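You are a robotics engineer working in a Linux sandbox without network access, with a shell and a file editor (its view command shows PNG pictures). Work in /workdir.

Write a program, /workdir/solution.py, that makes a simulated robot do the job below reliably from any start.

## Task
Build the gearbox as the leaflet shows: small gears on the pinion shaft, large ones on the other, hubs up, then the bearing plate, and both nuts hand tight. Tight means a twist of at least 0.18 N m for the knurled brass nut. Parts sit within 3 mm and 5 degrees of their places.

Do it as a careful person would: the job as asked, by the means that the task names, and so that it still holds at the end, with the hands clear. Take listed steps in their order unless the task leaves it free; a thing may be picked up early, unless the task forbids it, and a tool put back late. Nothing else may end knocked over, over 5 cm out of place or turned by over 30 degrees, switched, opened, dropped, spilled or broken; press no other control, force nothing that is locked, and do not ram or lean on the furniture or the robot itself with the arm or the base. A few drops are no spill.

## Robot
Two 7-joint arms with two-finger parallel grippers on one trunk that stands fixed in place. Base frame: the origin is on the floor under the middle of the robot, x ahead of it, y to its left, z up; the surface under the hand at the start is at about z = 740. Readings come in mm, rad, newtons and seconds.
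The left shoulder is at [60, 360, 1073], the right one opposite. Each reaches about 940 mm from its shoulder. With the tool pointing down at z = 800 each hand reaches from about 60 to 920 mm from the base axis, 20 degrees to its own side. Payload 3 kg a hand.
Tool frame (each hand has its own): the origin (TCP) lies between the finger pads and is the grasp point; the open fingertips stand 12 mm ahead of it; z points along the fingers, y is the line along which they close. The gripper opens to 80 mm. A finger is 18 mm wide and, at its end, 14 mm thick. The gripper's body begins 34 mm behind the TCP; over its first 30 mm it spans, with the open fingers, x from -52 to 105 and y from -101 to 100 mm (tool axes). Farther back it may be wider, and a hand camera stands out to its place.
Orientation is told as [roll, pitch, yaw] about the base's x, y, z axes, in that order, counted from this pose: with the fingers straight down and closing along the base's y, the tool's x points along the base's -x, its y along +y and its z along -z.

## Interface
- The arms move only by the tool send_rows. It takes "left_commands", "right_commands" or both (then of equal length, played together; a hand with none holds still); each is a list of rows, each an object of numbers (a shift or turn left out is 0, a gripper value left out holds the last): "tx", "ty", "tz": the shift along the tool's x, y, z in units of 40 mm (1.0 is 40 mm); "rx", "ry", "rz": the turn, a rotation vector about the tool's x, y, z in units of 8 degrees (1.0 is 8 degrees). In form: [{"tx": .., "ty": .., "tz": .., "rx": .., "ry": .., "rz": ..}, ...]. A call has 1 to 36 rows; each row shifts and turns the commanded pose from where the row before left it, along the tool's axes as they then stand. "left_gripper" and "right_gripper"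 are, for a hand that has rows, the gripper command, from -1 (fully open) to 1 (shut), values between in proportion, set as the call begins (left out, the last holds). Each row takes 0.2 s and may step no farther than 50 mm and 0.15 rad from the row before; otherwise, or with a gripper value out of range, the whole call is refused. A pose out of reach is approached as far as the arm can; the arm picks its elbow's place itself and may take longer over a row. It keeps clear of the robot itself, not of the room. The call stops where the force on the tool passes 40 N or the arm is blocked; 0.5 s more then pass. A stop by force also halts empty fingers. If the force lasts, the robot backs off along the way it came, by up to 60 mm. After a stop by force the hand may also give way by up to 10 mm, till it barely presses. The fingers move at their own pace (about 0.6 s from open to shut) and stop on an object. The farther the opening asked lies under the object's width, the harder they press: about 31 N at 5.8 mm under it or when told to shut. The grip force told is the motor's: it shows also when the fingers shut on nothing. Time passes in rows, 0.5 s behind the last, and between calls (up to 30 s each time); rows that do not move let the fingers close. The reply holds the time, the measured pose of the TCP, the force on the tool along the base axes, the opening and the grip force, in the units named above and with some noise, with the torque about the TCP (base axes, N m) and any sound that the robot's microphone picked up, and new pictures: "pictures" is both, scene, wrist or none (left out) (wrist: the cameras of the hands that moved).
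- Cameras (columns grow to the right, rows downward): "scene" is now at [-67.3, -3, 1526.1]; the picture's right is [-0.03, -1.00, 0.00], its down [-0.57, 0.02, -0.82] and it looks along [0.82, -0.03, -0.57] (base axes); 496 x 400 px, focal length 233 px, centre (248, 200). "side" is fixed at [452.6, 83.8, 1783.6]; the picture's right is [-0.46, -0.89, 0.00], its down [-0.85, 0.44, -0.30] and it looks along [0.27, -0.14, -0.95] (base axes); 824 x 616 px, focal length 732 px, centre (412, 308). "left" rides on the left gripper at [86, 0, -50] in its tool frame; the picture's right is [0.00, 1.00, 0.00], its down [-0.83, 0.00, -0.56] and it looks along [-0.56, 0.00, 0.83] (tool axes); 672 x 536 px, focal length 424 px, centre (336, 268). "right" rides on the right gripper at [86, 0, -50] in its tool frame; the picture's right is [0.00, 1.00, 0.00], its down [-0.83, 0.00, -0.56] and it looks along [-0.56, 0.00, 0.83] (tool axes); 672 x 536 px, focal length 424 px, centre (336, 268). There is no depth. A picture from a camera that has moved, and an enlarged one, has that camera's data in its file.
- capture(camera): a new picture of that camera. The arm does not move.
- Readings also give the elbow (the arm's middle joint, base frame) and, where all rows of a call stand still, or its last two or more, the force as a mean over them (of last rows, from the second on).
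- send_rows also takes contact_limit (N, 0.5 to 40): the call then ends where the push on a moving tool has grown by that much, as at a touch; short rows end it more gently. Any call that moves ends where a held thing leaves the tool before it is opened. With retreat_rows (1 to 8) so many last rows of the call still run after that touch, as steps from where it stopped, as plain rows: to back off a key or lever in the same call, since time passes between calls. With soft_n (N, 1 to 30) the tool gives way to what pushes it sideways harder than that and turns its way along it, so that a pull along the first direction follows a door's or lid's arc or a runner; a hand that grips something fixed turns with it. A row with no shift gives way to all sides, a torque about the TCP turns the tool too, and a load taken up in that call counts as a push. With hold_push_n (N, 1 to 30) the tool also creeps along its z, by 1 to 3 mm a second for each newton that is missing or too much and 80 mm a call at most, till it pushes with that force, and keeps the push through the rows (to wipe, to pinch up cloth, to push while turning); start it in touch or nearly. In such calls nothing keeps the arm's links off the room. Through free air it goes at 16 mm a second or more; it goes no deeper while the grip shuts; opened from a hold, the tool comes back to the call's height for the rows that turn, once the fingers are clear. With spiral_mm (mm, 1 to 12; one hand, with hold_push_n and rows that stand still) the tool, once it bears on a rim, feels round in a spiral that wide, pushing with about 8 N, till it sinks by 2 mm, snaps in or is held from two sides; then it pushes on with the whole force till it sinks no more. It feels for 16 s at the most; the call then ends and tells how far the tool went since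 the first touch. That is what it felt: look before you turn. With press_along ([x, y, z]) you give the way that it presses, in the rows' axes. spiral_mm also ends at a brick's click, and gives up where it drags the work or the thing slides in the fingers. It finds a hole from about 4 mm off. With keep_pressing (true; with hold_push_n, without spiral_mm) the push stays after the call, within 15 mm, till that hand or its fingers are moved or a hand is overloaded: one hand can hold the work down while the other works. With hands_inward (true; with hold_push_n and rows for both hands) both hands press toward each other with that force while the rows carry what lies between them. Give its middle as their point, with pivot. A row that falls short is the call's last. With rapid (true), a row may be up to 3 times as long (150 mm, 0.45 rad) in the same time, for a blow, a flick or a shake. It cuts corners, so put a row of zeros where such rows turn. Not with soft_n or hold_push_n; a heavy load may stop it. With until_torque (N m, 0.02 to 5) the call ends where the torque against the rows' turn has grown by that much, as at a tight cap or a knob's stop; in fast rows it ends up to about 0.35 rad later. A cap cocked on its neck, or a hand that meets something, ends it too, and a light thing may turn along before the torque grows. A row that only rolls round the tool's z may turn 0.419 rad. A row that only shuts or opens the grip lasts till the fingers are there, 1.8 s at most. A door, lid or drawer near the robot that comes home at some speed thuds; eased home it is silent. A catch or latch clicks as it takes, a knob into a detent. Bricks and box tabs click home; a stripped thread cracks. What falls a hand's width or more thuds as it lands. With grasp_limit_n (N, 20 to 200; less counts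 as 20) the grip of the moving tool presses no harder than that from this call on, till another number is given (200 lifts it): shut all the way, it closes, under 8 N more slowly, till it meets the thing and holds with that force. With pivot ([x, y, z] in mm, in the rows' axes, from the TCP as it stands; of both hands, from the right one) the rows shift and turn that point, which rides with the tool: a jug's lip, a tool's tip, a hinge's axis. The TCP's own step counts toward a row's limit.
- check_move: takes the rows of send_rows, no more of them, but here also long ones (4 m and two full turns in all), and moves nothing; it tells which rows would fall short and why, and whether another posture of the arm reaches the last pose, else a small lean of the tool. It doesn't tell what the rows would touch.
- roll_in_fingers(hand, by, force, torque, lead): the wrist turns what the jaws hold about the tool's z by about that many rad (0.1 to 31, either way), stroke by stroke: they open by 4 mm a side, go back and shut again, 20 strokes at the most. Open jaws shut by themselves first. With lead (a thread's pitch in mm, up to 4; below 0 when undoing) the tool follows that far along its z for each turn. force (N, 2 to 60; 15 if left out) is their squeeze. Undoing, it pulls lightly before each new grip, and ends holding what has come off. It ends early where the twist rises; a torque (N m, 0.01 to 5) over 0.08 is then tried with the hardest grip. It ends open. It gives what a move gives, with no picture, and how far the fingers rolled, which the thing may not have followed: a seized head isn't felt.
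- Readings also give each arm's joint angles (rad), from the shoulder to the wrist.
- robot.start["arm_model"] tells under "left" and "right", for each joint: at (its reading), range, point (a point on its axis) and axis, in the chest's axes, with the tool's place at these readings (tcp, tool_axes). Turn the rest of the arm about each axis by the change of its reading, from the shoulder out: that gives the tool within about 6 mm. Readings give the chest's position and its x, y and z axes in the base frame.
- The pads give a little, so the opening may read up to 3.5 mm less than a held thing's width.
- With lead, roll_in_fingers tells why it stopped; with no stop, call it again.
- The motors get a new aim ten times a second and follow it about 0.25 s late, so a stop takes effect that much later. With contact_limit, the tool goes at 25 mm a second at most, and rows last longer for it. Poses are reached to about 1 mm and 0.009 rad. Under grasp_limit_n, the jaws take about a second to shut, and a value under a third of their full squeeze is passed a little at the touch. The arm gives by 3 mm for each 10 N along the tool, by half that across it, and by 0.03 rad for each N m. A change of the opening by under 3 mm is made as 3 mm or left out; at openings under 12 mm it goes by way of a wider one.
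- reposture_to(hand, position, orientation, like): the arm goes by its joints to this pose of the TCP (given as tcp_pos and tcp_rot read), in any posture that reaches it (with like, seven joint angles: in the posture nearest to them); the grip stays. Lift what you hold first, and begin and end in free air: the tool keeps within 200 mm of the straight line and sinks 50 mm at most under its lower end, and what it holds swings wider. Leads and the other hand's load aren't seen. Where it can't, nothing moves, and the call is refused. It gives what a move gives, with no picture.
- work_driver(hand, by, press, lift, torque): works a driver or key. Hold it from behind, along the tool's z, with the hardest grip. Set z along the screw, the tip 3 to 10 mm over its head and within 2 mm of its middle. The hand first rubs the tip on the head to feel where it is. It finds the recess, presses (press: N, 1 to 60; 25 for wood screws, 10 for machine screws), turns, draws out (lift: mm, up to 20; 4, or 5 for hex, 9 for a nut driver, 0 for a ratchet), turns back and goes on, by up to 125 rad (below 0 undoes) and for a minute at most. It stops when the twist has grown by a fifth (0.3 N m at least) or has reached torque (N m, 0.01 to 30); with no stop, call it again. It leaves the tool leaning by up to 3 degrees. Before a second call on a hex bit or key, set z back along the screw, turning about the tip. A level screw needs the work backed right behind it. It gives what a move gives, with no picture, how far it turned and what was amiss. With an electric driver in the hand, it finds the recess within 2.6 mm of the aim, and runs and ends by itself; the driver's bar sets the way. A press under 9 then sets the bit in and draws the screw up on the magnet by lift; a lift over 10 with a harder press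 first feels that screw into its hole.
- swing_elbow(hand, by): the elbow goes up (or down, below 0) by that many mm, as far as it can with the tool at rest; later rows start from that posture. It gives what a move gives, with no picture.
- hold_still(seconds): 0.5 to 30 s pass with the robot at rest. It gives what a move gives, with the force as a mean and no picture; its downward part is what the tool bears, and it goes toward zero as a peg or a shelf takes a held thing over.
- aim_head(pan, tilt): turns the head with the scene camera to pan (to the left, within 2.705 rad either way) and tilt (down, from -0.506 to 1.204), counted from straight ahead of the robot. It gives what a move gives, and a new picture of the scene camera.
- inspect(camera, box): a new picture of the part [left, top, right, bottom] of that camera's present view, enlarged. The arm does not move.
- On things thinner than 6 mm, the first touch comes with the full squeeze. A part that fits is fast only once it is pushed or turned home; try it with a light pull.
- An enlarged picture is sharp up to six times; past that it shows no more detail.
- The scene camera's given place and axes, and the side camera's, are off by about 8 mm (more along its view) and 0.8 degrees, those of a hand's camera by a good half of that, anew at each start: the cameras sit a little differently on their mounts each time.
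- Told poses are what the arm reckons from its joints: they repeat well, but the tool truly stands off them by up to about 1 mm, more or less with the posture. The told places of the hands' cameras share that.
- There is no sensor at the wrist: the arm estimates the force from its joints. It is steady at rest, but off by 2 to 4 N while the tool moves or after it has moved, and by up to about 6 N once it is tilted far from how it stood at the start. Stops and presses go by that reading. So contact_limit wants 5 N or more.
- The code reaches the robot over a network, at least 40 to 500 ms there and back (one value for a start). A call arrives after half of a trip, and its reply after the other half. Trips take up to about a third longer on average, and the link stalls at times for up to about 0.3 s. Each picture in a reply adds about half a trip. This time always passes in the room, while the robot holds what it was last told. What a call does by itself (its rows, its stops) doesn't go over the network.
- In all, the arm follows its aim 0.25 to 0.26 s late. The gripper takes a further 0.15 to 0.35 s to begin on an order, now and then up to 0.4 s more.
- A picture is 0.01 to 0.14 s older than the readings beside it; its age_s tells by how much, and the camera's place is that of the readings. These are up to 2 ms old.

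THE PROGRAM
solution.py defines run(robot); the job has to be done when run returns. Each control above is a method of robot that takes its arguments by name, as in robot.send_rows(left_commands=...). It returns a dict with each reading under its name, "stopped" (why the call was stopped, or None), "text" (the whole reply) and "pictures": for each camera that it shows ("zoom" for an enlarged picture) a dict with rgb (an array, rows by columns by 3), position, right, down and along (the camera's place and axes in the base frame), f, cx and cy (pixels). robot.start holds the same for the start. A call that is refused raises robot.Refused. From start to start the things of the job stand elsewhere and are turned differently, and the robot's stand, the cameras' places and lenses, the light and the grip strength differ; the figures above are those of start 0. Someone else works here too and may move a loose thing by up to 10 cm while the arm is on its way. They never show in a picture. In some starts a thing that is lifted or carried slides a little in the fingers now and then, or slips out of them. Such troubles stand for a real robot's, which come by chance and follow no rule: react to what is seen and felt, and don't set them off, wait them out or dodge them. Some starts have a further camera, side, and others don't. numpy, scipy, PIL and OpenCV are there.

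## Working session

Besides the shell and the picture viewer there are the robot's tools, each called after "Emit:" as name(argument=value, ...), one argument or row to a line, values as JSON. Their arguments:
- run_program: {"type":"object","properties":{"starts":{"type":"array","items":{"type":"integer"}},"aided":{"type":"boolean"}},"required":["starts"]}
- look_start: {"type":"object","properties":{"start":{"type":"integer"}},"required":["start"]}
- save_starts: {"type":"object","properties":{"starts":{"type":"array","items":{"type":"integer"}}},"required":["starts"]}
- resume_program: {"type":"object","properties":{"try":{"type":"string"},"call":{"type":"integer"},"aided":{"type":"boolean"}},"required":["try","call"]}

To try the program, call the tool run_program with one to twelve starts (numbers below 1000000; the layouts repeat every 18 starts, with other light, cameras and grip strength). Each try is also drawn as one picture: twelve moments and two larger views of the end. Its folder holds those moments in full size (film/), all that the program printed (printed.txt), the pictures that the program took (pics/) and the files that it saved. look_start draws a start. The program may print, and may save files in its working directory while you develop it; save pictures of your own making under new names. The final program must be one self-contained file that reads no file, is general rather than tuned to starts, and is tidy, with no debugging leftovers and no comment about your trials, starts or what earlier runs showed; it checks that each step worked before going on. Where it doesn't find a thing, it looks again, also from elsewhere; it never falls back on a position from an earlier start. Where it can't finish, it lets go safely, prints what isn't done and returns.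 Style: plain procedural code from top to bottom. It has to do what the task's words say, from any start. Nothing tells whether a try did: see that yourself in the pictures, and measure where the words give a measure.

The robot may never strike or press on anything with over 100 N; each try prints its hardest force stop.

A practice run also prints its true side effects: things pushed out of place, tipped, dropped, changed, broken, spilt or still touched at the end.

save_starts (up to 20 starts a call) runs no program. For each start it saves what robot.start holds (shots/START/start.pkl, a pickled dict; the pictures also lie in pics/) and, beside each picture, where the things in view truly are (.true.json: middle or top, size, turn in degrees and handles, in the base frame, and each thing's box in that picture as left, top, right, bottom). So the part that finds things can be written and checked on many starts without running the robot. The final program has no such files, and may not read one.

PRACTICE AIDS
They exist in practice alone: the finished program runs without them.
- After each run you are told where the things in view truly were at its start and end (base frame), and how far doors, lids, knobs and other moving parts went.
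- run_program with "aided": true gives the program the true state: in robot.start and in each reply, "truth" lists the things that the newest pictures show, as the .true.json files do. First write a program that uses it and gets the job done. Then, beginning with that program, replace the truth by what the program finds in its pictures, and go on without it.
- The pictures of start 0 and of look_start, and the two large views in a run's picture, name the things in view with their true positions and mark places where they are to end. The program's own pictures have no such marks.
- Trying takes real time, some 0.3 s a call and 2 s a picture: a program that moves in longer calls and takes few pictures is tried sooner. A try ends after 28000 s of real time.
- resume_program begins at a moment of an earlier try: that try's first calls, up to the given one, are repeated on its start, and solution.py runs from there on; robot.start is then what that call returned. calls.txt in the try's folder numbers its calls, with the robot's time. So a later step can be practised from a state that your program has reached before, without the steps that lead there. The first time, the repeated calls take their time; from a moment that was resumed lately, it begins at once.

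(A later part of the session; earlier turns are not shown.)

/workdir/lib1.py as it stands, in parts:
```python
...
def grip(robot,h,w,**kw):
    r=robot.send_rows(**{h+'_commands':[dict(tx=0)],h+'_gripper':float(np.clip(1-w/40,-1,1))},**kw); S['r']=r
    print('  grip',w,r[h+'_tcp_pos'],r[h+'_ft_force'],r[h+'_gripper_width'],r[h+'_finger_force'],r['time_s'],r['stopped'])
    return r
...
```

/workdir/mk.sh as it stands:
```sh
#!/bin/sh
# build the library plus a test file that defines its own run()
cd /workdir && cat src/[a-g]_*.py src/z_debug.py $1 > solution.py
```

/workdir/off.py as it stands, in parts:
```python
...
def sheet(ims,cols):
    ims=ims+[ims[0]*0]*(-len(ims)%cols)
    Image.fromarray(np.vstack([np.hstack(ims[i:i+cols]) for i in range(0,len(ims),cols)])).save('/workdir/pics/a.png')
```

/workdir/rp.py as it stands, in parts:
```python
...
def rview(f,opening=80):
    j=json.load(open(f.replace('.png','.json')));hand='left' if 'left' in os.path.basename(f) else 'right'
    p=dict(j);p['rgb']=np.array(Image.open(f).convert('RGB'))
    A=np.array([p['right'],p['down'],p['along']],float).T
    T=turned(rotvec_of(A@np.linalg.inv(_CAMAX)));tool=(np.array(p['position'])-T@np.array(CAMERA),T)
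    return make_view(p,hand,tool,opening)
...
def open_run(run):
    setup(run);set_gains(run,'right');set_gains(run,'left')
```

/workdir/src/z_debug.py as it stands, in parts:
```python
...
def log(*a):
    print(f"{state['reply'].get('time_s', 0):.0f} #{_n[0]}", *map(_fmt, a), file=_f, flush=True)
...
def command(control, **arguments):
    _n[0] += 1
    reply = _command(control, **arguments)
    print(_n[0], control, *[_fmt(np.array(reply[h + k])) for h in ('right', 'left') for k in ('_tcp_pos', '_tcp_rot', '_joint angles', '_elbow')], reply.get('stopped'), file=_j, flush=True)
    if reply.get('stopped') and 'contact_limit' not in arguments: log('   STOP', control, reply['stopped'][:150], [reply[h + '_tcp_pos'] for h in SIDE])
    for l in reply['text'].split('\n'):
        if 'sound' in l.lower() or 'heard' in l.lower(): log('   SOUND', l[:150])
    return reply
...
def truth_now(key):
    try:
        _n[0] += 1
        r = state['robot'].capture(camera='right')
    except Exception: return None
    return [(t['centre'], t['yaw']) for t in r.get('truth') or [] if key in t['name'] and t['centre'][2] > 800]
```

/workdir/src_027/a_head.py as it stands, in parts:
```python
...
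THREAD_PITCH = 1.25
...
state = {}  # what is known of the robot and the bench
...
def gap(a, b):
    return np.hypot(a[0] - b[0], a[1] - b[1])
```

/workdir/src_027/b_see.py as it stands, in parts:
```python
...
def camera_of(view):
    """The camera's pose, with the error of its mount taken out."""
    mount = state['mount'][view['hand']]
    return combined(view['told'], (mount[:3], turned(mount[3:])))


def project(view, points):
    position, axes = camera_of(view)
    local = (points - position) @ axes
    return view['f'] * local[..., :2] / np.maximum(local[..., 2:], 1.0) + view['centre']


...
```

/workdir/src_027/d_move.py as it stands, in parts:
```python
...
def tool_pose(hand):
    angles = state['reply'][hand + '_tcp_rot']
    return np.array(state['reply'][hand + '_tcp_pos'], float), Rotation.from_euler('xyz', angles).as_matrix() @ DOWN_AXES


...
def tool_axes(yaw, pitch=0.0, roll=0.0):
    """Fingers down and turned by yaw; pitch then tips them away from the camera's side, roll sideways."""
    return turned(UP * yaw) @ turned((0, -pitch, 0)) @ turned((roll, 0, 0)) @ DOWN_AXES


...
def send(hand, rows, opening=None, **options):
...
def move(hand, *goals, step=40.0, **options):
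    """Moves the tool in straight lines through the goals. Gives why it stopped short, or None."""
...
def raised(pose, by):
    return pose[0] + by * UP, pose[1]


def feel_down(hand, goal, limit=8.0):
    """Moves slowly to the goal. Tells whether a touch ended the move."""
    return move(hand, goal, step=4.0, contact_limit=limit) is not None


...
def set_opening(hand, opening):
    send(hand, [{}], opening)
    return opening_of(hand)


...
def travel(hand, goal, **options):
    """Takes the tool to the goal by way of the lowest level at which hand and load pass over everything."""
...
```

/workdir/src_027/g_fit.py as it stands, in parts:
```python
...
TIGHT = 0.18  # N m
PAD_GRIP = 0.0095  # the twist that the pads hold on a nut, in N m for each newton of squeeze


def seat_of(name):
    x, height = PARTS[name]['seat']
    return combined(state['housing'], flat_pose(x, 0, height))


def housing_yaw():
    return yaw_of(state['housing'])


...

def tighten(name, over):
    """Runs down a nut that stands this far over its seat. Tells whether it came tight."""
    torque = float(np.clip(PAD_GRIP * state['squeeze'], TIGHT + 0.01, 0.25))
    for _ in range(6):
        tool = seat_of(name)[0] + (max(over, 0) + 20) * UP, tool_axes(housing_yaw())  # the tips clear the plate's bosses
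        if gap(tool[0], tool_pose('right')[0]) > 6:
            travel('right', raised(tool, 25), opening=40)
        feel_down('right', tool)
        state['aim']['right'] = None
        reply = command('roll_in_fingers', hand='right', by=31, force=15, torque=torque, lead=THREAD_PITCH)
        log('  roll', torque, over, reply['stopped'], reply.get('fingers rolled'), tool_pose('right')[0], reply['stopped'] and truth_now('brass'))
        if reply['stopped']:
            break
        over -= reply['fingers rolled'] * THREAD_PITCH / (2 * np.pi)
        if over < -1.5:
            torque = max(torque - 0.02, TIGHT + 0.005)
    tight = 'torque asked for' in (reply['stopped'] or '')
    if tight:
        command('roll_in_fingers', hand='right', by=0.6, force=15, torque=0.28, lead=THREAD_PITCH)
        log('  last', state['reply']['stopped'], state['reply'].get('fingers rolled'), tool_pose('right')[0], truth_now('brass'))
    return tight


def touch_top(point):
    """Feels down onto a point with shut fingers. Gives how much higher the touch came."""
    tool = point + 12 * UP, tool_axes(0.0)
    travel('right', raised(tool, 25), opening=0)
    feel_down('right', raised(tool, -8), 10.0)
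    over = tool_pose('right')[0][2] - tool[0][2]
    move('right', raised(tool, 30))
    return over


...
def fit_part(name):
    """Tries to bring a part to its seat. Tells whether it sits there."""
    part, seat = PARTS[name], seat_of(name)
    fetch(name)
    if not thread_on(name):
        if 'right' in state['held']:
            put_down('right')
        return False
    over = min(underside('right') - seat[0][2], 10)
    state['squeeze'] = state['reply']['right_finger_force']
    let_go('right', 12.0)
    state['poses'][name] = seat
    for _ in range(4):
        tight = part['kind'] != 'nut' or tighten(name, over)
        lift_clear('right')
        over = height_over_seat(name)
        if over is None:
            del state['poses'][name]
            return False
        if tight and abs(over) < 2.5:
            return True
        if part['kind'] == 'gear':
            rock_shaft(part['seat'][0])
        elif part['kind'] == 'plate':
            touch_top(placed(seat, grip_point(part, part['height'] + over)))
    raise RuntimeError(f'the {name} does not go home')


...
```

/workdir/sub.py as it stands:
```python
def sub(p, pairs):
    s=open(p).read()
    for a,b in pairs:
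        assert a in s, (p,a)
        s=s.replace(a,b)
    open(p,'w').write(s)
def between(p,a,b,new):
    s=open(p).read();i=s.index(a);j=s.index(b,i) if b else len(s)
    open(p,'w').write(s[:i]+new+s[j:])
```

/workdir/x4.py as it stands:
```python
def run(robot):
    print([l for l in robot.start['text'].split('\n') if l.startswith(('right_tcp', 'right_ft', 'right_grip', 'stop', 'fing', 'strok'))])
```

Emit:
resume_program(
  try="029_start111",
  call=250,
)

```text
start 111: the program ran to its end; ended at 562 s after 0 calls; force stops 1, the hardest at 40 N; side effects: none; picture: runs/042_start111/film.png
truly, at the start (base frame, mm): pinion shaft middle [848.0, -287.0, 804.0], turned -105.0 degrees; splined shaft middle [830.0, -354.0, 809.0], turned -105.0 degrees; large red marked gear middle [617.0, -287.0, 749.0], turned -60.0 degrees; large yellow marked gear middle [728.0, 180.0, 749.0], turned -128.0 degrees; small yellow marked gear middle [622.0, -428.0, 749.0], turned 104.0 degrees; large green marked gear middle [728.0, -263.0, 749.0], turned -121.0 degrees; small green marked gear middle [594.0, 200.0, 749.0], turned 121.0 degrees; large blue marked gear middle [698.0, -392.0, 749.0], turned 177.0 degrees; small blue marked gear middle [624.0, 312.0, 749.0], turned 120.0 degrees; bearing plate middle [589.0, -43.0, 746.0], turned -80.0 degrees; knurled brass nut middle [625.0, 102.0, 747.0], turned -19.0 degrees; knurled brass nut middle [706.0, 267.0, 747.0], turned 18.0 degrees
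truly, at the end (base frame, mm): pinion shaft middle [760.0, -46.0, 827.0], turned -102.0 degrees; splined shaft middle [760.0, -94.0, 832.0], turned -104.0 degrees; large red marked gear middle [760.0, -94.0, 800.0], turned -23.0 degrees; large yellow marked gear middle [760.0, -94.0, 818.0], turned -70.0 degrees; small yellow marked gear middle [760.0, -46.0, 818.0], turned 148.0 degrees; large green marked gear middle [760.0, -94.0, 836.0], turned -78.0 degrees; small green marked gear middle [760.0, -46.0, 836.0], turned 156.0 degrees; large blue marked gear middle [760.0, -94.0, 854.0], turned -141.0 degrees; small blue marked gear middle [760.0, -46.0, 854.0], turned 158.0 degrees; bearing plate middle [760.0, -75.0, 870.0], turned -90.0 degrees; knurled brass nut middle [760.0, -148.0, 889.0], turned 44.0 degrees; knurled brass nut middle [706.0, 267.0, 747.0], turned 18.0 degrees; shaft block middle [839.0, -320.0, 752.0], turned -105.0 degrees; leaflet middle [1013.0, -4.0, 873.0], turned -86.0 degrees
['right_tcp_pos: [759.6, -147.3, 902.2]', 'right_tcp_rot: [0.0, 0.005, 1.571]', 'right_ft_force: [-0.1, -0.5, 0.0]', 'right_ft_torque: [0.04, 0.19, 0.03]', 'right_gripper_width: 37.4', 'stops so far: 1, the hardest at 40 N']
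```

Emit:
resume_program(
  try="029_start111",
  call=236,
)

```text
start 111: the program ran to its end; ended at 533 s after 0 calls; force stops 1, the hardest at 40 N; side effects: none; picture: runs/043_start111/film.png
truly, at the start (base frame, mm): pinion shaft middle [848.0, -287.0, 804.0], turned -105.0 degrees; splined shaft middle [830.0, -354.0, 809.0], turned -105.0 degrees; large red marked gear middle [617.0, -287.0, 749.0], turned -60.0 degrees; large yellow marked gear middle [728.0, 180.0, 749.0], turned -128.0 degrees; small yellow marked gear middle [622.0, -428.0, 749.0], turned 104.0 degrees; large green marked gear middle [728.0, -263.0, 749.0], turned -121.0 degrees; small green marked gear middle [594.0, 200.0, 749.0], turned 121.0 degrees; large blue marked gear middle [698.0, -392.0, 749.0], turned 177.0 degrees; small blue marked gear middle [624.0, 312.0, 749.0], turned 120.0 degrees; bearing plate middle [589.0, -43.0, 746.0], turned -80.0 degrees; knurled brass nut middle [625.0, 102.0, 747.0], turned -19.0 degrees; knurled brass nut middle [706.0, 267.0, 747.0], turned 18.0 degrees
truly, at the end (base frame, mm): pinion shaft middle [760.0, -46.0, 827.0], turned -102.0 degrees; splined shaft middle [760.0, -94.0, 832.0], turned -104.0 degrees; large red marked gear middle [760.0, -94.0, 800.0], turned -23.0 degrees; large yellow marked gear middle [760.0, -94.0, 818.0], turned -70.0 degrees; small yellow marked gear middle [760.0, -46.0, 818.0], turned 148.0 degrees; large green marked gear middle [760.0, -94.0, 836.0], turned -78.0 degrees; small green marked gear middle [760.0, -46.0, 836.0], turned 156.0 degrees; large blue marked gear middle [760.0, -94.0, 854.0], turned -141.0 degrees; small blue marked gear middle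 [760.0, -46.0, 854.0], turned 158.0 degrees; bearing plate middle [760.0, -75.0, 870.0], turned -90.0 degrees; knurled brass nut middle [625.0, 102.0, 747.0], turned -19.0 degrees; knurled brass nut middle [706.0, 267.0, 747.0], turned 18.0 degrees; shaft block middle [839.0, -320.0, 752.0], turned -105.0 degrees; leaflet middle [1013.0, -4.0, 873.0], turned -86.0 degrees
['right_tcp_pos: [715.0, -93.7, 943.7]', 'right_tcp_rot: [0.004, -0.101, 0.003]', 'right_ft_force: [-1.4, -1.5, 0.4]', 'right_ft_torque: [0.03, 0.01, 0.17]', 'right_gripper_width: 79.7', 'stops so far: 1, the hardest at 40 N']
```

```bash
cd /workdir && grep -h "inserted" runs/031_start111/log.txt | cut -c1-130; grep -c "force stops [1-9]" runs/*/printed.txt 2>/dev/null | grep -v ":0"
```

```text
111 #51 inserted splined shaft False 771.0 seat 771.0 entry 788.0 (-1.40 -1.50 2.50) (TRUE (([0.087 -0.688 43.9] 0)))
146 #68 inserted pinion shaft False 771.1 seat 771.0 entry 788.0 (-2.10 -1.000 2.80) (TRUE (([-0.625 -0.296 38.4] 0)))
183 #85 inserted large red gear False 838.5 seat 791.0 entry 893.0 (1.20 -1.40 -2.00) (TRUE (([1.13 -0.473 12.70] 0)))
259 #116 inserted large yellow gear False 838.0 seat 809.0 entry 893.0 (-1.30 -0.800 -1.80) (TRUE (([0.458 -0.141 14.00] 0)))
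294 #132 inserted small yellow gear False 838.2 seat 809.0 entry 883.0 (-1.70 0.600 -1.30) (TRUE (([1.39 -0.715 13.18] 1)))
329 #148 inserted large green gear False 839.3 seat 827.0 entry 893.0 (-1.000 -1.30 -3.20) (TRUE (([-0.003 -0.072 13.80] 0)))
364 #164 inserted small green gear False 839.0 seat 827.0 entry 883.0 (-0.700 -1.70 -1.50) (TRUE (([0.194 -0.328 13.80] 1)))
400 #180 inserted large blue gear False 844.9 seat 845.0 entry 893.0 (-2.60 -1.70 4.10) (TRUE (([0.855 -0.141 13.70] 0)))
471 #211 inserted small blue gear False 845.1 seat 845.0 entry 883.0 (-2.40 -1.30 5.70) (TRUE (([1.03 0.071 13.40] 0)))
507 #227 inserted bearing plate False 864.6 seat 864.0 entry 893.0 (-1.60 -0.600 4.50) (TRUE (([5.54 0.009 8.37] 0)))
541 #243 inserted first nut True 882.1 seat 874.0 entry 890.0 (-0.200 -0.200 -0.300) (TRUE (([1.05 -0.515 7.59] 0)))
821 #283 inserted second nut True 881.7 seat 874.0 entry 890.0 (1.10 0.500 0.800) (TRUE (([0.286 -0.500 7.00] 0)))
```

Emit:
resume_program(
  try="029_start111",
  call=216,
)

```text
start 111: the program ran to its end; ended at 489 s after 0 calls; force stops 1, the hardest at 40 N; side effects: gb blue small is still touched; picture: runs/044_start111/film.png
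truly, at the start (base frame, mm): pinion shaft middle [848.0, -287.0, 804.0], turned -105.0 degrees; splined shaft middle [830.0, -354.0, 809.0], turned -105.0 degrees; large red marked gear middle [617.0, -287.0, 749.0], turned -60.0 degrees; large yellow marked gear middle [728.0, 180.0, 749.0], turned -128.0 degrees; small yellow marked gear middle [622.0, -428.0, 749.0], turned 104.0 degrees; large green marked gear middle [728.0, -263.0, 749.0], turned -121.0 degrees; small green marked gear middle [594.0, 200.0, 749.0], turned 121.0 degrees; large blue marked gear middle [698.0, -392.0, 749.0], turned 177.0 degrees; small blue marked gear middle [624.0, 312.0, 749.0], turned 120.0 degrees; bearing plate middle [589.0, -43.0, 746.0], turned -80.0 degrees; knurled brass nut middle [625.0, 102.0, 747.0], turned -19.0 degrees; knurled brass nut middle [706.0, 267.0, 747.0], turned 18.0 degrees
truly, at the end (base frame, mm): pinion shaft middle [760.0, -46.0, 827.0], turned -102.0 degrees; splined shaft middle [760.0, -94.0, 832.0], turned -104.0 degrees; large red marked gear middle [760.0, -94.0, 800.0], turned -23.0 degrees; large yellow marked gear middle [760.0, -94.0, 818.0], turned -70.0 degrees; small yellow marked gear middle [760.0, -46.0, 818.0], turned 148.0 degrees; large green marked gear middle [760.0, -94.0, 836.0], turned -78.0 degrees; small green marked gear middle [760.0, -46.0, 836.0], turned 156.0 degrees; large blue marked gear middle [760.0, -94.0, 854.0], turned -141.0 degrees; small blue marked gear middle [760.0, -46.0, 854.0], turned 158.0 degrees; bearing plate middle [589.0, -43.0, 746.0], turned -80.0 degrees; knurled brass nut middle [625.0, 102.0, 747.0], turned -19.0 degrees; knurled brass nut middle [706.0, 267.0, 747.0], turned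 18.0 degrees; leaflet middle [1013.0, -4.0, 873.0], turned -86.0 degrees; shaft block middle [839.0, -320.0, 752.0], turned -105.0 degrees
['right_tcp_pos: [759.6, -45.1, 868.3]', 'right_tcp_rot: [0.0, 0.0, 1.569]', 'right_ft_force: [-0.5, 0.0, 5.3]', 'right_ft_torque: [-0.15, 0.32, 0.09]', 'right_gripper_width: 23.7', 'stops so far: 1, the hardest at 40 N']
```

Emit:
resume_program(
  try="029_start111",
  call=137,
)

```text
start 111: the program ran to its end; ended at 310 s after 0 calls; force stops 0; side effects: gb yellow small is still touched; picture: runs/045_start111/film.png
truly, at the start (base frame, mm): pinion shaft middle [848.0, -287.0, 804.0], turned -105.0 degrees; splined shaft middle [830.0, -354.0, 809.0], turned -105.0 degrees; large red marked gear middle [617.0, -287.0, 749.0], turned -60.0 degrees; large yellow marked gear middle [728.0, 180.0, 749.0], turned -128.0 degrees; small yellow marked gear middle [622.0, -428.0, 749.0], turned 104.0 degrees; large green marked gear middle [728.0, -263.0, 749.0], turned -121.0 degrees; small green marked gear middle [594.0, 200.0, 749.0], turned 121.0 degrees; large blue marked gear middle [698.0, -392.0, 749.0], turned 177.0 degrees; small blue marked gear middle [624.0, 312.0, 749.0], turned 120.0 degrees; bearing plate middle [589.0, -43.0, 746.0], turned -80.0 degrees; knurled brass nut middle [625.0, 102.0, 747.0], turned -19.0 degrees; knurled brass nut middle [706.0, 267.0, 747.0], turned 18.0 degrees
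truly, at the end (base frame, mm): pinion shaft middle [760.0, -47.0, 827.0], turned -101.0 degrees; splined shaft middle [760.0, -94.0, 832.0], turned -104.0 degrees; large red marked gear middle [760.0, -94.0, 800.0], turned -23.0 degrees; large yellow marked gear middle [760.0, -94.0, 818.0], turned -69.0 degrees; small yellow marked gear middle [759.0, -47.0, 848.0], turned 157.0 degrees; large green marked gear middle [728.0, -263.0, 749.0], turned -121.0 degrees; small green marked gear middle [594.0, 200.0, 749.0], turned 121.0 degrees; large blue marked gear middle [698.0, -392.0, 749.0], turned 177.0 degrees; small blue marked gear middle [624.0, 312.0, 749.0], turned 120.0 degrees; bearing plate middle [589.0, -43.0, 746.0], turned -80.0 degrees; knurled brass nut middle [625.0, 102.0, 747.0], turned -19.0 degrees; knurled brass nut middle [706.0, 267.0, 747.0], turned 18.0 degrees; leaflet middle [1013.0, -4.0, 873.0], turned -86.0 degrees; shaft block middle [839.0, -320.0, 752.0], turned -105.0 degrees
['right_tcp_pos: [758.8, -45.5, 862.0]', 'right_tcp_rot: [0.005, 0.005, 1.571]', 'right_ft_force: [0.1, -0.7, -0.1]', 'right_ft_torque: [0.08, 0.07, 0.09]', 'right_gripper_width: 23.4']
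```

Emit:
resume_program(
  try="029_start111",
  call=185,
)

```text
start 111: the program ran to its end; ended at 419 s after 0 calls; force stops 0; side effects: gb blue large is still touched; picture: runs/046_start111/film.png
truly, at the start (base frame, mm): pinion shaft middle [848.0, -287.0, 804.0], turned -105.0 degrees; splined shaft middle [830.0, -354.0, 809.0], turned -105.0 degrees; large red marked gear middle [617.0, -287.0, 749.0], turned -60.0 degrees; large yellow marked gear middle [728.0, 180.0, 749.0], turned -128.0 degrees; small yellow marked gear middle [622.0, -428.0, 749.0], turned 104.0 degrees; large green marked gear middle [728.0, -263.0, 749.0], turned -121.0 degrees; small green marked gear middle [594.0, 200.0, 749.0], turned 121.0 degrees; large blue marked gear middle [698.0, -392.0, 749.0], turned 177.0 degrees; small blue marked gear middle [624.0, 312.0, 749.0], turned 120.0 degrees; bearing plate middle [589.0, -43.0, 746.0], turned -80.0 degrees; knurled brass nut middle [625.0, 102.0, 747.0], turned -19.0 degrees; knurled brass nut middle [706.0, 267.0, 747.0], turned 18.0 degrees
truly, at the end (base frame, mm): splined shaft middle [760.0, -94.0, 832.0], turned -104.0 degrees; large red marked gear middle [760.0, -94.0, 800.0], turned -23.0 degrees; large yellow marked gear middle [760.0, -94.0, 818.0], turned -70.0 degrees; large green marked gear middle [760.0, -94.0, 836.0], turned -78.0 degrees; small green marked gear middle [760.0, -46.0, 836.0], turned 156.0 degrees; large blue marked gear middle [760.0, -94.0, 854.0], turned -141.0 degrees; small blue marked gear middle [624.0, 312.0, 749.0], turned 120.0 degrees; bearing plate middle [589.0, -43.0, 746.0], turned -80.0 degrees; knurled brass nut middle [625.0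, 102.0, 747.0], turned -19.0 degrees; knurled brass nut middle [706.0, 267.0, 747.0], turned 18.0 degrees; leaflet middle [1013.0, -4.0, 873.0], turned -86.0 degrees; shaft block middle [839.0, -320.0, 752.0], turned -105.0 degrees
['right_tcp_pos: [759.1, -92.3, 868.0]', 'right_tcp_rot: [0.0, -0.003, 1.567]', 'right_ft_force: [1.0, -1.1, 3.0]', 'right_ft_torque: [-0.05, 0.28, 0.19]', 'right_gripper_width: 25.3']
```

```bash
cd /workdir && awk '$2 ~ /^#(18[0-9]|19[0-9]|20[0-9]|21[01])$/' runs/031_start111/log.txt | cut -c1-150; awk '$1>=181 && $1<=211' runs/031_start111/joints.txt | cut -c1-20,130-175,225-300 | tail -32
```

```text
400 #180 inserted large blue gear False 844.9 seat 845.0 entry 893.0 (-2.60 -1.70 4.10) (TRUE (([0.855 -0.141 13.70] 0)))
409 #184   seated large blue gear 0.800 0.107 (((760.0 -94.0 854.0) -141.0 0))
413 #185 come down left small blue gear [623.8 311.1 763.0] (0.028 [0.000 -0.000 0.000]) room 30.0 (42.5 0.000)
418 #187   sight small blue gear gear [624.2 311.4 740.0] 1.000
423 #189   sight small blue gear gear [624.0 311.3 740.0] 1.000
430 #193   hold small blue gear [-0.112 -0.194 22.1] was [-0.144 0.039 22.6] 1.000 23.7 (TRUE (([-0.666 -0.178 14.00] 0)))
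430 #193 put down small blue gear [570.0 200.0 740.0] 0.028
434 #195   hold small blue gear [-0.029 -0.435 22.5] was [-0.112 -0.194 22.1] 1.000 23.7 (TRUE (([-0.561 -0.403 14.00] 0)))
442 #199 come down right small blue gear [570.0 200.0 763.0] (0.817 [0.000 -0.000 0.000]) room 30.0 (42.5 0.000)
448 #201   sight small blue gear gear [570.5 200.3 740.0] 1.000
453 #203   sight small blue gear gear [570.8 200.4 740.0] 1.000
460 #207   hold small blue gear [0.161 -0.373 22.4] was [0.075 0.026 22.3] 1.000 23.7 (TRUE (([-0.250 -0.972 13.40] 0)))
466 #209   hold small blue gear [0.185 -0.567 22.3] was [0.161 -0.373 22.4] 1.000 23.7 (TRUE (([1.32 -1.22 12.80] 0)))
471 #211 inserted small blue gear False 845.1 seat 845.0 entry 883.0 (-2.40 -1.30 5.70) (TRUE (([1.03 0.071 13.40] 0)))
181 send_rows [759.99.1 998.9] [-0.005 -0.002 0.000] [0.059 -0.2849.0] None
182 send_rows [759.5.1 998.9] [-0.005 -0.002 0.000] [0.059 -0.284 .0] None
183 send_rows [714.9399.1 998.9] [-0.005 -0.002 0.000] [0.059 -0.2399.0] None
184 send_rows [714.899.1 998.9] [-0.005 -0.002 0.000] [0.059 -0.2899.0] None
185 send_rows [478.29 399.1 998.6] [-0.005 0.000 0.000] [0.059 -0.1399.0] None
186 send_rows [479.39 311.9 833.1] [-0.003 -0.003 0.028] [0.133 0.326.1] None
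187 send_rows [479.38 311.9 833.0] [-0.003 -0.002 0.028] [0.133 0.326.1] None
188 send_rows [479.46 311.4 784.7] [-0.003 -0.002 0.028] [0.126 0.300.0] None
189 send_rows [479.35 311.3 784.9] [-0.003 -0.002 0.028] [0.127 0.300.9] None
190 send_rows [479.38 312.0 762.4] [-0.003 -0.002 0.028] [0.122 0.286.9] None
191 send_rows [479.38 311.8 762.6] [-0.003 -0.002 0.028] [0.120 0.286.9] None
192 send_rows [479.42 312.2 786.9] [-0.003 -0.002 0.028] [0.126 0.301.9] None
193 send_rows [479.33 312.2 787.0] [-0.003 -0.002 0.028] [0.126 0.301.9] None
194 send_rows [479.33 200.7 788.4] [-0.001 -0.003 0.028] [0.330 0.316.2] None
195 send_rows [479.44 200.4 788.0] [-0.001 -0.002 0.028] [0.328 0.315.1] None
196 send_rows [479.34 200.2 762.6] [-0.001 -0.003 0.028] [0.326 0.300.0] None
197 send_rows [479.34 200.3 761.7] [-0.003 -0.003 0.028] [0.326 0.300.0] None
198 send_rows [479.59 200.1 821.7] [-0.003 -0.003 0.028] [0.332 0.332.9] None
199 send_rows [479.5 399.3 1000.0] [0.004 -0.003 -0.004] [0.131 -0 1399.0] None
200 send_rows [570.3 399.1 1000.0] [0.004 -0.002 -0.004] [0.131 -0 1399.1] None
201 send_rows [570.5 399.3 999.9] [0.004 -0.002 -0.004] [0.131 -0.1399.1] None
202 send_rows [570.599.3 999.9] [0.004 -0.002 -0.004] [0.131 -0.2999.1] None
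203 send_rows [570.4399.3 999.9] [0.004 -0.002 -0.004] [0.131 -0.2399.1] None
204 send_rows [570.799.2 999.9] [0.004 -0.002 -0.004] [0.131 -0.2999.1] None
205 send_rows [570.7399.3 999.9] [0.004 -0.002 -0.004] [0.131 -0.2399.1] None
206 send_rows [571.099.3 999.9] [0.004 -0.002 -0.004] [0.131 -0.2999.1] None
207 send_rows [571.199.3 999.9] [0.004 -0.002 -0.004] [0.131 -0.2999.1] None
208 send_rows [760.0.0 1000.0] [0.004 -0.002 -0.004] [0.131 -0.2919.1] None
209 send_rows [759.8.3 999.9] [0.004 -0.002 -0.004] [0.131 -0.291 .1] None
210 send_rows [760.2.2 999.9] [0.004 -0.002 -0.004] [0.131 -0.291 .1] None
211 send_rows [760.1.2 1000.0] [0.004 -0.002 -0.004] [0.131 -0.2919.1] None
```

Emit:
resume_program(
  try="029_start111",
  call=202,
)

```text
start 111: the program ran to its end; ended at 455 s after 0 calls; force stops 1, the hardest at 40 N; side effects: none; picture: runs/047_start111/film.png
truly, at the start (base frame, mm): pinion shaft middle [848.0, -287.0, 804.0], turned -105.0 degrees; splined shaft middle [830.0, -354.0, 809.0], turned -105.0 degrees; large red marked gear middle [617.0, -287.0, 749.0], turned -60.0 degrees; large yellow marked gear middle [728.0, 180.0, 749.0], turned -128.0 degrees; small yellow marked gear middle [622.0, -428.0, 749.0], turned 104.0 degrees; large green marked gear middle [728.0, -263.0, 749.0], turned -121.0 degrees; small green marked gear middle [594.0, 200.0, 749.0], turned 121.0 degrees; large blue marked gear middle [698.0, -392.0, 749.0], turned 177.0 degrees; small blue marked gear middle [624.0, 312.0, 749.0], turned 120.0 degrees; bearing plate middle [589.0, -43.0, 746.0], turned -80.0 degrees; knurled brass nut middle [625.0, 102.0, 747.0], turned -19.0 degrees; knurled brass nut middle [706.0, 267.0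, 747.0], turned 18.0 degrees
truly, at the end (base frame, mm): large red marked gear middle [760.0, -94.0, 800.0], turned -23.0 degrees; large yellow marked gear middle [760.0, -94.0, 818.0], turned -70.0 degrees; large green marked gear middle [760.0, -94.0, 836.0], turned -78.0 degrees; large blue marked gear middle [760.0, -94.0, 854.0], turned -141.0 degrees; small blue marked gear middle [571.0, 201.0, 749.0], turned 115.0 degrees; bearing plate middle [589.0, -43.0, 746.0], turned -80.0 degrees; knurled brass nut middle [625.0, 102.0, 747.0], turned -19.0 degrees; knurled brass nut middle [706.0, 267.0, 747.0], turned 18.0 degrees; shaft block middle [839.0, -320.0, 752.0], turned -105.0 degrees
['right_tcp_pos: [480.4, -399.7, 1000.6]', 'right_tcp_rot: [0.0, 0.002, 0.0]', 'right_ft_force: [-0.7, 0.5, -0.5]', 'right_ft_torque: [-0.15, 0.03, 0.06]', 'right_gripper_width: 80.0', 'stops so far: 1, the hardest at 40 N']
```

```bash
cd /workdir && sed -i "s/('right_tcp', 'right_ft', 'right_grip', 'stop', 'fing', 'strok')/('right_tcp_p', 'left_tcp_p', 'right_ft_f', 'left_ft_f', 'stop')/" x4.py && sh mk.sh x4.py; sed -n 184,203p runs/029_start111/calls.txt | awk '{printf "%s:%s ", $1, $2}'
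```

```text
184:414.9 185:419.0 186:421.0 187:422.4 188:426.2 189:427.4 190:431.5 191:434.2 192:435.4 193:439.0 194:440.2 195:442.7 196:444.2 197:445.8 198:446.9 199:449.2 200:450.5 201:453.2 202:454.9 203:456.2 
```

Emit:
resume_program(
  try="029_start111",
  call=195,
)

```text
start 111: the program ran to its end; ended at 443 s after 0 calls; force stops 0; side effects: none; picture: runs/048_start111/film.png
truly, at the start (base frame, mm): pinion shaft middle [848.0, -287.0, 804.0], turned -105.0 degrees; splined shaft middle [830.0, -354.0, 809.0], turned -105.0 degrees; large red marked gear middle [617.0, -287.0, 749.0], turned -60.0 degrees; large yellow marked gear middle [728.0, 180.0, 749.0], turned -128.0 degrees; small yellow marked gear middle [622.0, -428.0, 749.0], turned 104.0 degrees; large green marked gear middle [728.0, -263.0, 749.0], turned -121.0 degrees; small green marked gear middle [594.0, 200.0, 749.0], turned 121.0 degrees; large blue marked gear middle [698.0, -392.0, 749.0], turned 177.0 degrees; small blue marked gear middle [624.0, 312.0, 749.0], turned 120.0 degrees; bearing plate middle [589.0, -43.0, 746.0], turned -80.0 degrees; knurled brass nut middle [625.0, 102.0, 747.0], turned -19.0 degrees; knurled brass nut middle [706.0, 267.0, 747.0], turned 18.0 degrees
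truly, at the end (base frame, mm): large red marked gear middle [760.0, -94.0, 800.0], turned -23.0 degrees; large yellow marked gear middle [760.0, -94.0, 818.0], turned -70.0 degrees; large green marked gear middle [760.0, -94.0, 836.0], turned -78.0 degrees; large blue marked gear middle [760.0, -94.0, 854.0], turned -141.0 degrees; small blue marked gear middle [624.0, 312.0, 749.0], turned 120.0 degrees; bearing plate middle [589.0, -43.0, 746.0], turned -80.0 degrees; knurled brass nut middle [625.0, 102.0, 747.0], turned -19.0 degrees; knurled brass nut middle [706.0, 267.0, 747.0], turned 18.0 degrees; shaft block middle [839.0, -320.0, 752.0], turned -105.0 degrees
['left_tcp_pos: [623.5, 311.4, 762.9]', 'left_ft_force: [-0.1, 0.5, 0.2]', 'right_tcp_pos: [480.2, -399.8, 1000.7]', 'right_ft_force: [-0.6, 0.2, 0.2]']
```

Emit:
resume_program(
  try="029_start111",
  call=201,
)

```text
start 111: the program ran to its end; ended at 454 s after 0 calls; force stops 1, the hardest at 40 N; side effects: gb blue small is still touched; picture: runs/049_start111/film.png
truly, at the start (base frame, mm): pinion shaft middle [848.0, -287.0, 804.0], turned -105.0 degrees; splined shaft middle [830.0, -354.0, 809.0], turned -105.0 degrees; large red marked gear middle [617.0, -287.0, 749.0], turned -60.0 degrees; large yellow marked gear middle [728.0, 180.0, 749.0], turned -128.0 degrees; small yellow marked gear middle [622.0, -428.0, 749.0], turned 104.0 degrees; large green marked gear middle [728.0, -263.0, 749.0], turned -121.0 degrees; small green marked gear middle [594.0, 200.0, 749.0], turned 121.0 degrees; large blue marked gear middle [698.0, -392.0, 749.0], turned 177.0 degrees; small blue marked gear middle [624.0, 312.0, 749.0], turned 120.0 degrees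; bearing plate middle [589.0, -43.0, 746.0], turned -80.0 degrees; knurled brass nut middle [625.0, 102.0, 747.0], turned -19.0 degrees; knurled brass nut middle [706.0, 267.0, 747.0], turned 18.0 degrees
truly, at the end (base frame, mm): pinion shaft middle [760.0, -46.0, 827.0], turned -102.0 degrees; splined shaft middle [760.0, -94.0, 832.0], turned -104.0 degrees; large red marked gear middle [760.0, -94.0, 800.0], turned -23.0 degrees; large yellow marked gear middle [760.0, -94.0, 818.0], turned -70.0 degrees; small yellow marked gear middle [760.0, -46.0, 818.0], turned 148.0 degrees; large green marked gear middle [760.0, -94.0, 836.0], turned -78.0 degrees; small green marked gear middle [760.0, -46.0, 836.0], turned 156.0 degrees; large blue marked gear middle [760.0, -94.0, 854.0], turned -141.0 degrees; small blue marked gear middle [571.0, 201.0, 749.0], turned 115.0 degrees; bearing plate middle [589.0, -43.0, 746.0], turned -80.0 degrees; knurled brass nut middle [625.0, 102.0, 747.0], turned -19.0 degrees; knurled brass nut middle [706.0, 267.0, 747.0], turned 18.0 degrees; shaft block middle [839.0, -320.0, 752.0], turned -105.0 degrees
['left_tcp_pos: [570.1, 200.8, 763.4]', 'left_ft_force: [0.2, 0.3, -1.0]', 'right_tcp_pos: [480.2, -399.8, 1000.7]', 'right_ft_force: [-0.7, 0.6, -0.5]', 'stops so far: 1, the hardest at 40 N']
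```

Emit:
resume_program(
  try="029_start111",
  call=197,
)

```text
start 111: the program ran to its end; ended at 446 s after 0 calls; force stops 1, the hardest at 40 N; side effects: gb blue small is still touched; picture: runs/050_start111/film.png
truly, at the start (base frame, mm): pinion shaft middle [848.0, -287.0, 804.0], turned -105.0 degrees; splined shaft middle [830.0, -354.0, 809.0], turned -105.0 degrees; large red marked gear middle [617.0, -287.0, 749.0], turned -60.0 degrees; large yellow marked gear middle [728.0, 180.0, 749.0], turned -128.0 degrees; small yellow marked gear middle [622.0, -428.0, 749.0], turned 104.0 degrees; large green marked gear middle [728.0, -263.0, 749.0], turned -121.0 degrees; small green marked gear middle [594.0, 200.0, 749.0], turned 121.0 degrees; large blue marked gear middle [698.0, -392.0, 749.0], turned 177.0 degrees; small blue marked gear middle [624.0, 312.0, 749.0], turned 120.0 degrees; bearing plate middle [589.0, -43.0, 746.0], turned -80.0 degrees; knurled brass nut middle [625.0, 102.0, 747.0], turned -19.0 degrees; knurled brass nut middle [706.0, 267.0, 747.0], turned 18.0 degrees
truly, at the end (base frame, mm): pinion shaft middle [760.0, -46.0, 827.0], turned -102.0 degrees; splined shaft middle [760.0, -94.0, 832.0], turned -104.0 degrees; large red marked gear middle [760.0, -94.0, 800.0], turned -23.0 degrees; large yellow marked gear middle [760.0, -94.0, 818.0], turned -70.0 degrees; small yellow marked gear middle [760.0, -46.0, 818.0], turned 148.0 degrees; large green marked gear middle [760.0, -94.0, 836.0], turned -78.0 degrees; small green marked gear middle [760.0, -46.0, 836.0], turned 156.0 degrees; large blue marked gear middle [760.0, -94.0, 854.0], turned -141.0 degrees; small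 blue marked gear middle [624.0, 312.0, 774.0], turned 115.0 degrees; bearing plate middle [589.0, -43.0, 746.0], turned -80.0 degrees; knurled brass nut middle [625.0, 102.0, 747.0], turned -19.0 degrees; knurled brass nut middle [706.0, 267.0, 747.0], turned 18.0 degrees; shaft block middle [839.0, -320.0, 752.0], turned -105.0 degrees
['left_tcp_pos: [623.8, 311.9, 788.4]', 'left_ft_force: [0.2, -0.1, -1.9]', 'right_tcp_pos: [480.3, -399.8, 1000.7]', 'right_ft_force: [-0.6, 0.5, -0.1]', 'stops so far: 1, the hardest at 40 N']
```

Emit:
resume_program(
  try="029_start111",
  call=196,
)

```text
start 111: the program ran to its end; ended at 444 s after 0 calls; force stops 1, the hardest at 40 N; side effects: gb blue small is still touched; picture: runs/051_start111/film.png
truly, at the start (base frame, mm): pinion shaft middle [848.0, -287.0, 804.0], turned -105.0 degrees; splined shaft middle [830.0, -354.0, 809.0], turned -105.0 degrees; large red marked gear middle [617.0, -287.0, 749.0], turned -60.0 degrees; large yellow marked gear middle [728.0, 180.0, 749.0], turned -128.0 degrees; small yellow marked gear middle [622.0, -428.0, 749.0], turned 104.0 degrees; large green marked gear middle [728.0, -263.0, 749.0], turned -121.0 degrees; small green marked gear middle [594.0, 200.0, 749.0], turned 121.0 degrees; large blue marked gear middle [698.0, -392.0, 749.0], turned 177.0 degrees; small blue marked gear middle [624.0, 312.0, 749.0], turned 120.0 degrees; bearing plate middle [589.0, -43.0, 746.0], turned -80.0 degrees; knurled brass nut middle [625.0, 102.0, 747.0], turned -19.0 degrees; knurled brass nut middle [706.0, 267.0, 747.0], turned 18.0 degrees
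truly, at the end (base frame, mm): pinion shaft middle [760.0, -46.0, 827.0], turned -102.0 degrees; splined shaft middle [760.0, -94.0, 832.0], turned -104.0 degrees; large red marked gear middle [760.0, -94.0, 800.0], turned -23.0 degrees; large yellow marked gear middle [760.0, -94.0, 818.0], turned -70.0 degrees; small yellow marked gear middle [760.0, -46.0, 818.0], turned 148.0 degrees; large green marked gear middle [760.0, -94.0, 836.0], turned -78.0 degrees; small green marked gear middle [760.0, -46.0, 836.0], turned 156.0 degrees; large blue marked gear middle [760.0, -94.0, 854.0], turned -141.0 degrees; small blue marked gear middle [624.0, 312.0, 749.0], turned 115.0 degrees; bearing plate middle [589.0, -43.0, 746.0], turned -80.0 degrees; knurled brass nut middle [625.0, 102.0, 747.0], turned -19.0 degrees; knurled brass nut middle [706.0, 267.0, 747.0], turned 18.0 degrees; shaft block middle [839.0, -320.0, 752.0], turned -105.0 degrees
['left_tcp_pos: [623.5, 311.6, 763.2]', 'left_ft_force: [0.7, 0.1, 0.3]', 'right_tcp_pos: [480.4, -399.7, 1000.6]', 'right_ft_force: [-0.6, 0.3, -0.1]', 'stops so far: 1, the hardest at 40 N', 'stopped in row 1 (left hand): the force on the tool passed its limit at 40 N (the readings are from after the stop); the commanded pose is now the measured one']
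```

```bash
cd /workdir && python - <<'EOF'
from sub import *
sub('src/g_fit.py',[("PAD_GRIP = 0.0095  # the twist that the pads hold on a nut, in N m for each newton of squeeze\n",""),
("    state['squeeze'] = state['reply']['right_finger_force']\n","")])
between('src/g_fit.py','def tighten','def touch_top','''def twist_nut(tool, torque):
    """Gives a nut one stroke with the hardest grip. Tells whether the twist rose to the torque."""
    move('right', tool)
    set_opening('right', 0)
    stopped = send('right', [dict(rz=0.5)] * 24, until_torque=torque)['stopped']
    log('  twist', torque, stopped and stopped[:60], state['reply']['right_finger_force'], tool_pose('right')[0], truth_now('brass'))
    state['aim']['right'] = None
    set_opening('right', 40)
    return stopped is not None


def tighten(name, over):
    """Runs down a nut that stands this far over its seat. Tells whether it came tight."""

    def tool():
        return raised((seat_of(name)[0], tool_axes(housing_yaw())), max(over, 0) + 19)  # the tips clear the plate

    if gap(tool()[0], tool_pose('right')[0]) > 6:
        travel('right', raised(tool(), 25), opening=40)
    for _ in range(10):
        feel_down('right', tool())
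        state['aim']['right'] = None
        reply = command('roll_in_fingers', hand='right', by=31, force=15, torque=0.08, lead=THREAD_PITCH)
        log('  roll', over, reply['stopped'], reply.get('fingers rolled'), tool_pose('right')[0], reply['stopped'] and truth_now('brass'))
        over -= reply['fingers rolled'] * THREAD_PITCH / (2 * np.pi)
        if (reply['stopped'] or over < -1) and twist_nut(tool(), TIGHT + 0.06):
            twist_nut(tool(), 2.5 * TIGHT)  # on to where the pads slip, or the nut has had enough
            return True
    return False


''')
EOF
cat > t25.py <<'EOF'
exec(open('/workdir/rp.py').read())
run='runs/031_start112';open_run(run)
fs=sorted(glob.glob(run+'/pics/*_right.png'))
fs=[f for f in fs if int(os.path.basename(f)[:3])>70]
ims=[]
for f in fs:
    v=rview(f);c=project(v,np.array([789,-265,752.]))
    if 60<c[0]<610 and 60<c[1]<480:
        d=np.linalg.norm(camera_of(v)[0]-(789,-265,752));print(f[-14:],c.round(),round(d))
        sc=d/200;half=150
        M=np.array([[sc,0,half-sc*c[0]],[0,sc,half-sc*c[1]]],float)
        a=cv2.warpAffine(v['rgb'],M,(2*half,2*half));b=cv2.warpAffine((np.nan_to_num(v['maps']['not_wood'])*255).astype(np.uint8),M,(2*half,2*half))
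        ims+=[a,np.dstack([b]*3)]
sheet(ims[:12],4)
EOF
python t25.py
```

```text
/088_right.png [314. 265.] 299
/090_right.png [428. 271.] 319
/093_right.png [320. 226.] 287
/095_right.png [312. 230.] 291
/098_right.png [431. 272.] 320
/100_right.png [324. 223.] 286
/103_right.png [363. 335.] 440
/105_right.png [424. 279.] 324
/107_right.png [326. 234.] 291
/110_right.png [132. 394.] 481
/112_right.png [525. 428.] 415
/115_right.png [538. 185.] 330
/117_right.png [435. 276.] 324
/120_right.png [333. 223.] 286
/122_right.png [341. 208.] 306
/124_right.png [435. 274.] 322
/127_right.png [331. 220.] 285
/131_right.png [410. 280.] 323
/134_right.png [320. 241.] 295
/139_right.png [422. 274.] 320
/141_right.png [319. 231.] 290
/143_right.png [124. 200.] 364
/146_right.png [417. 271.] 317
/148_right.png [313. 229.] 290
```

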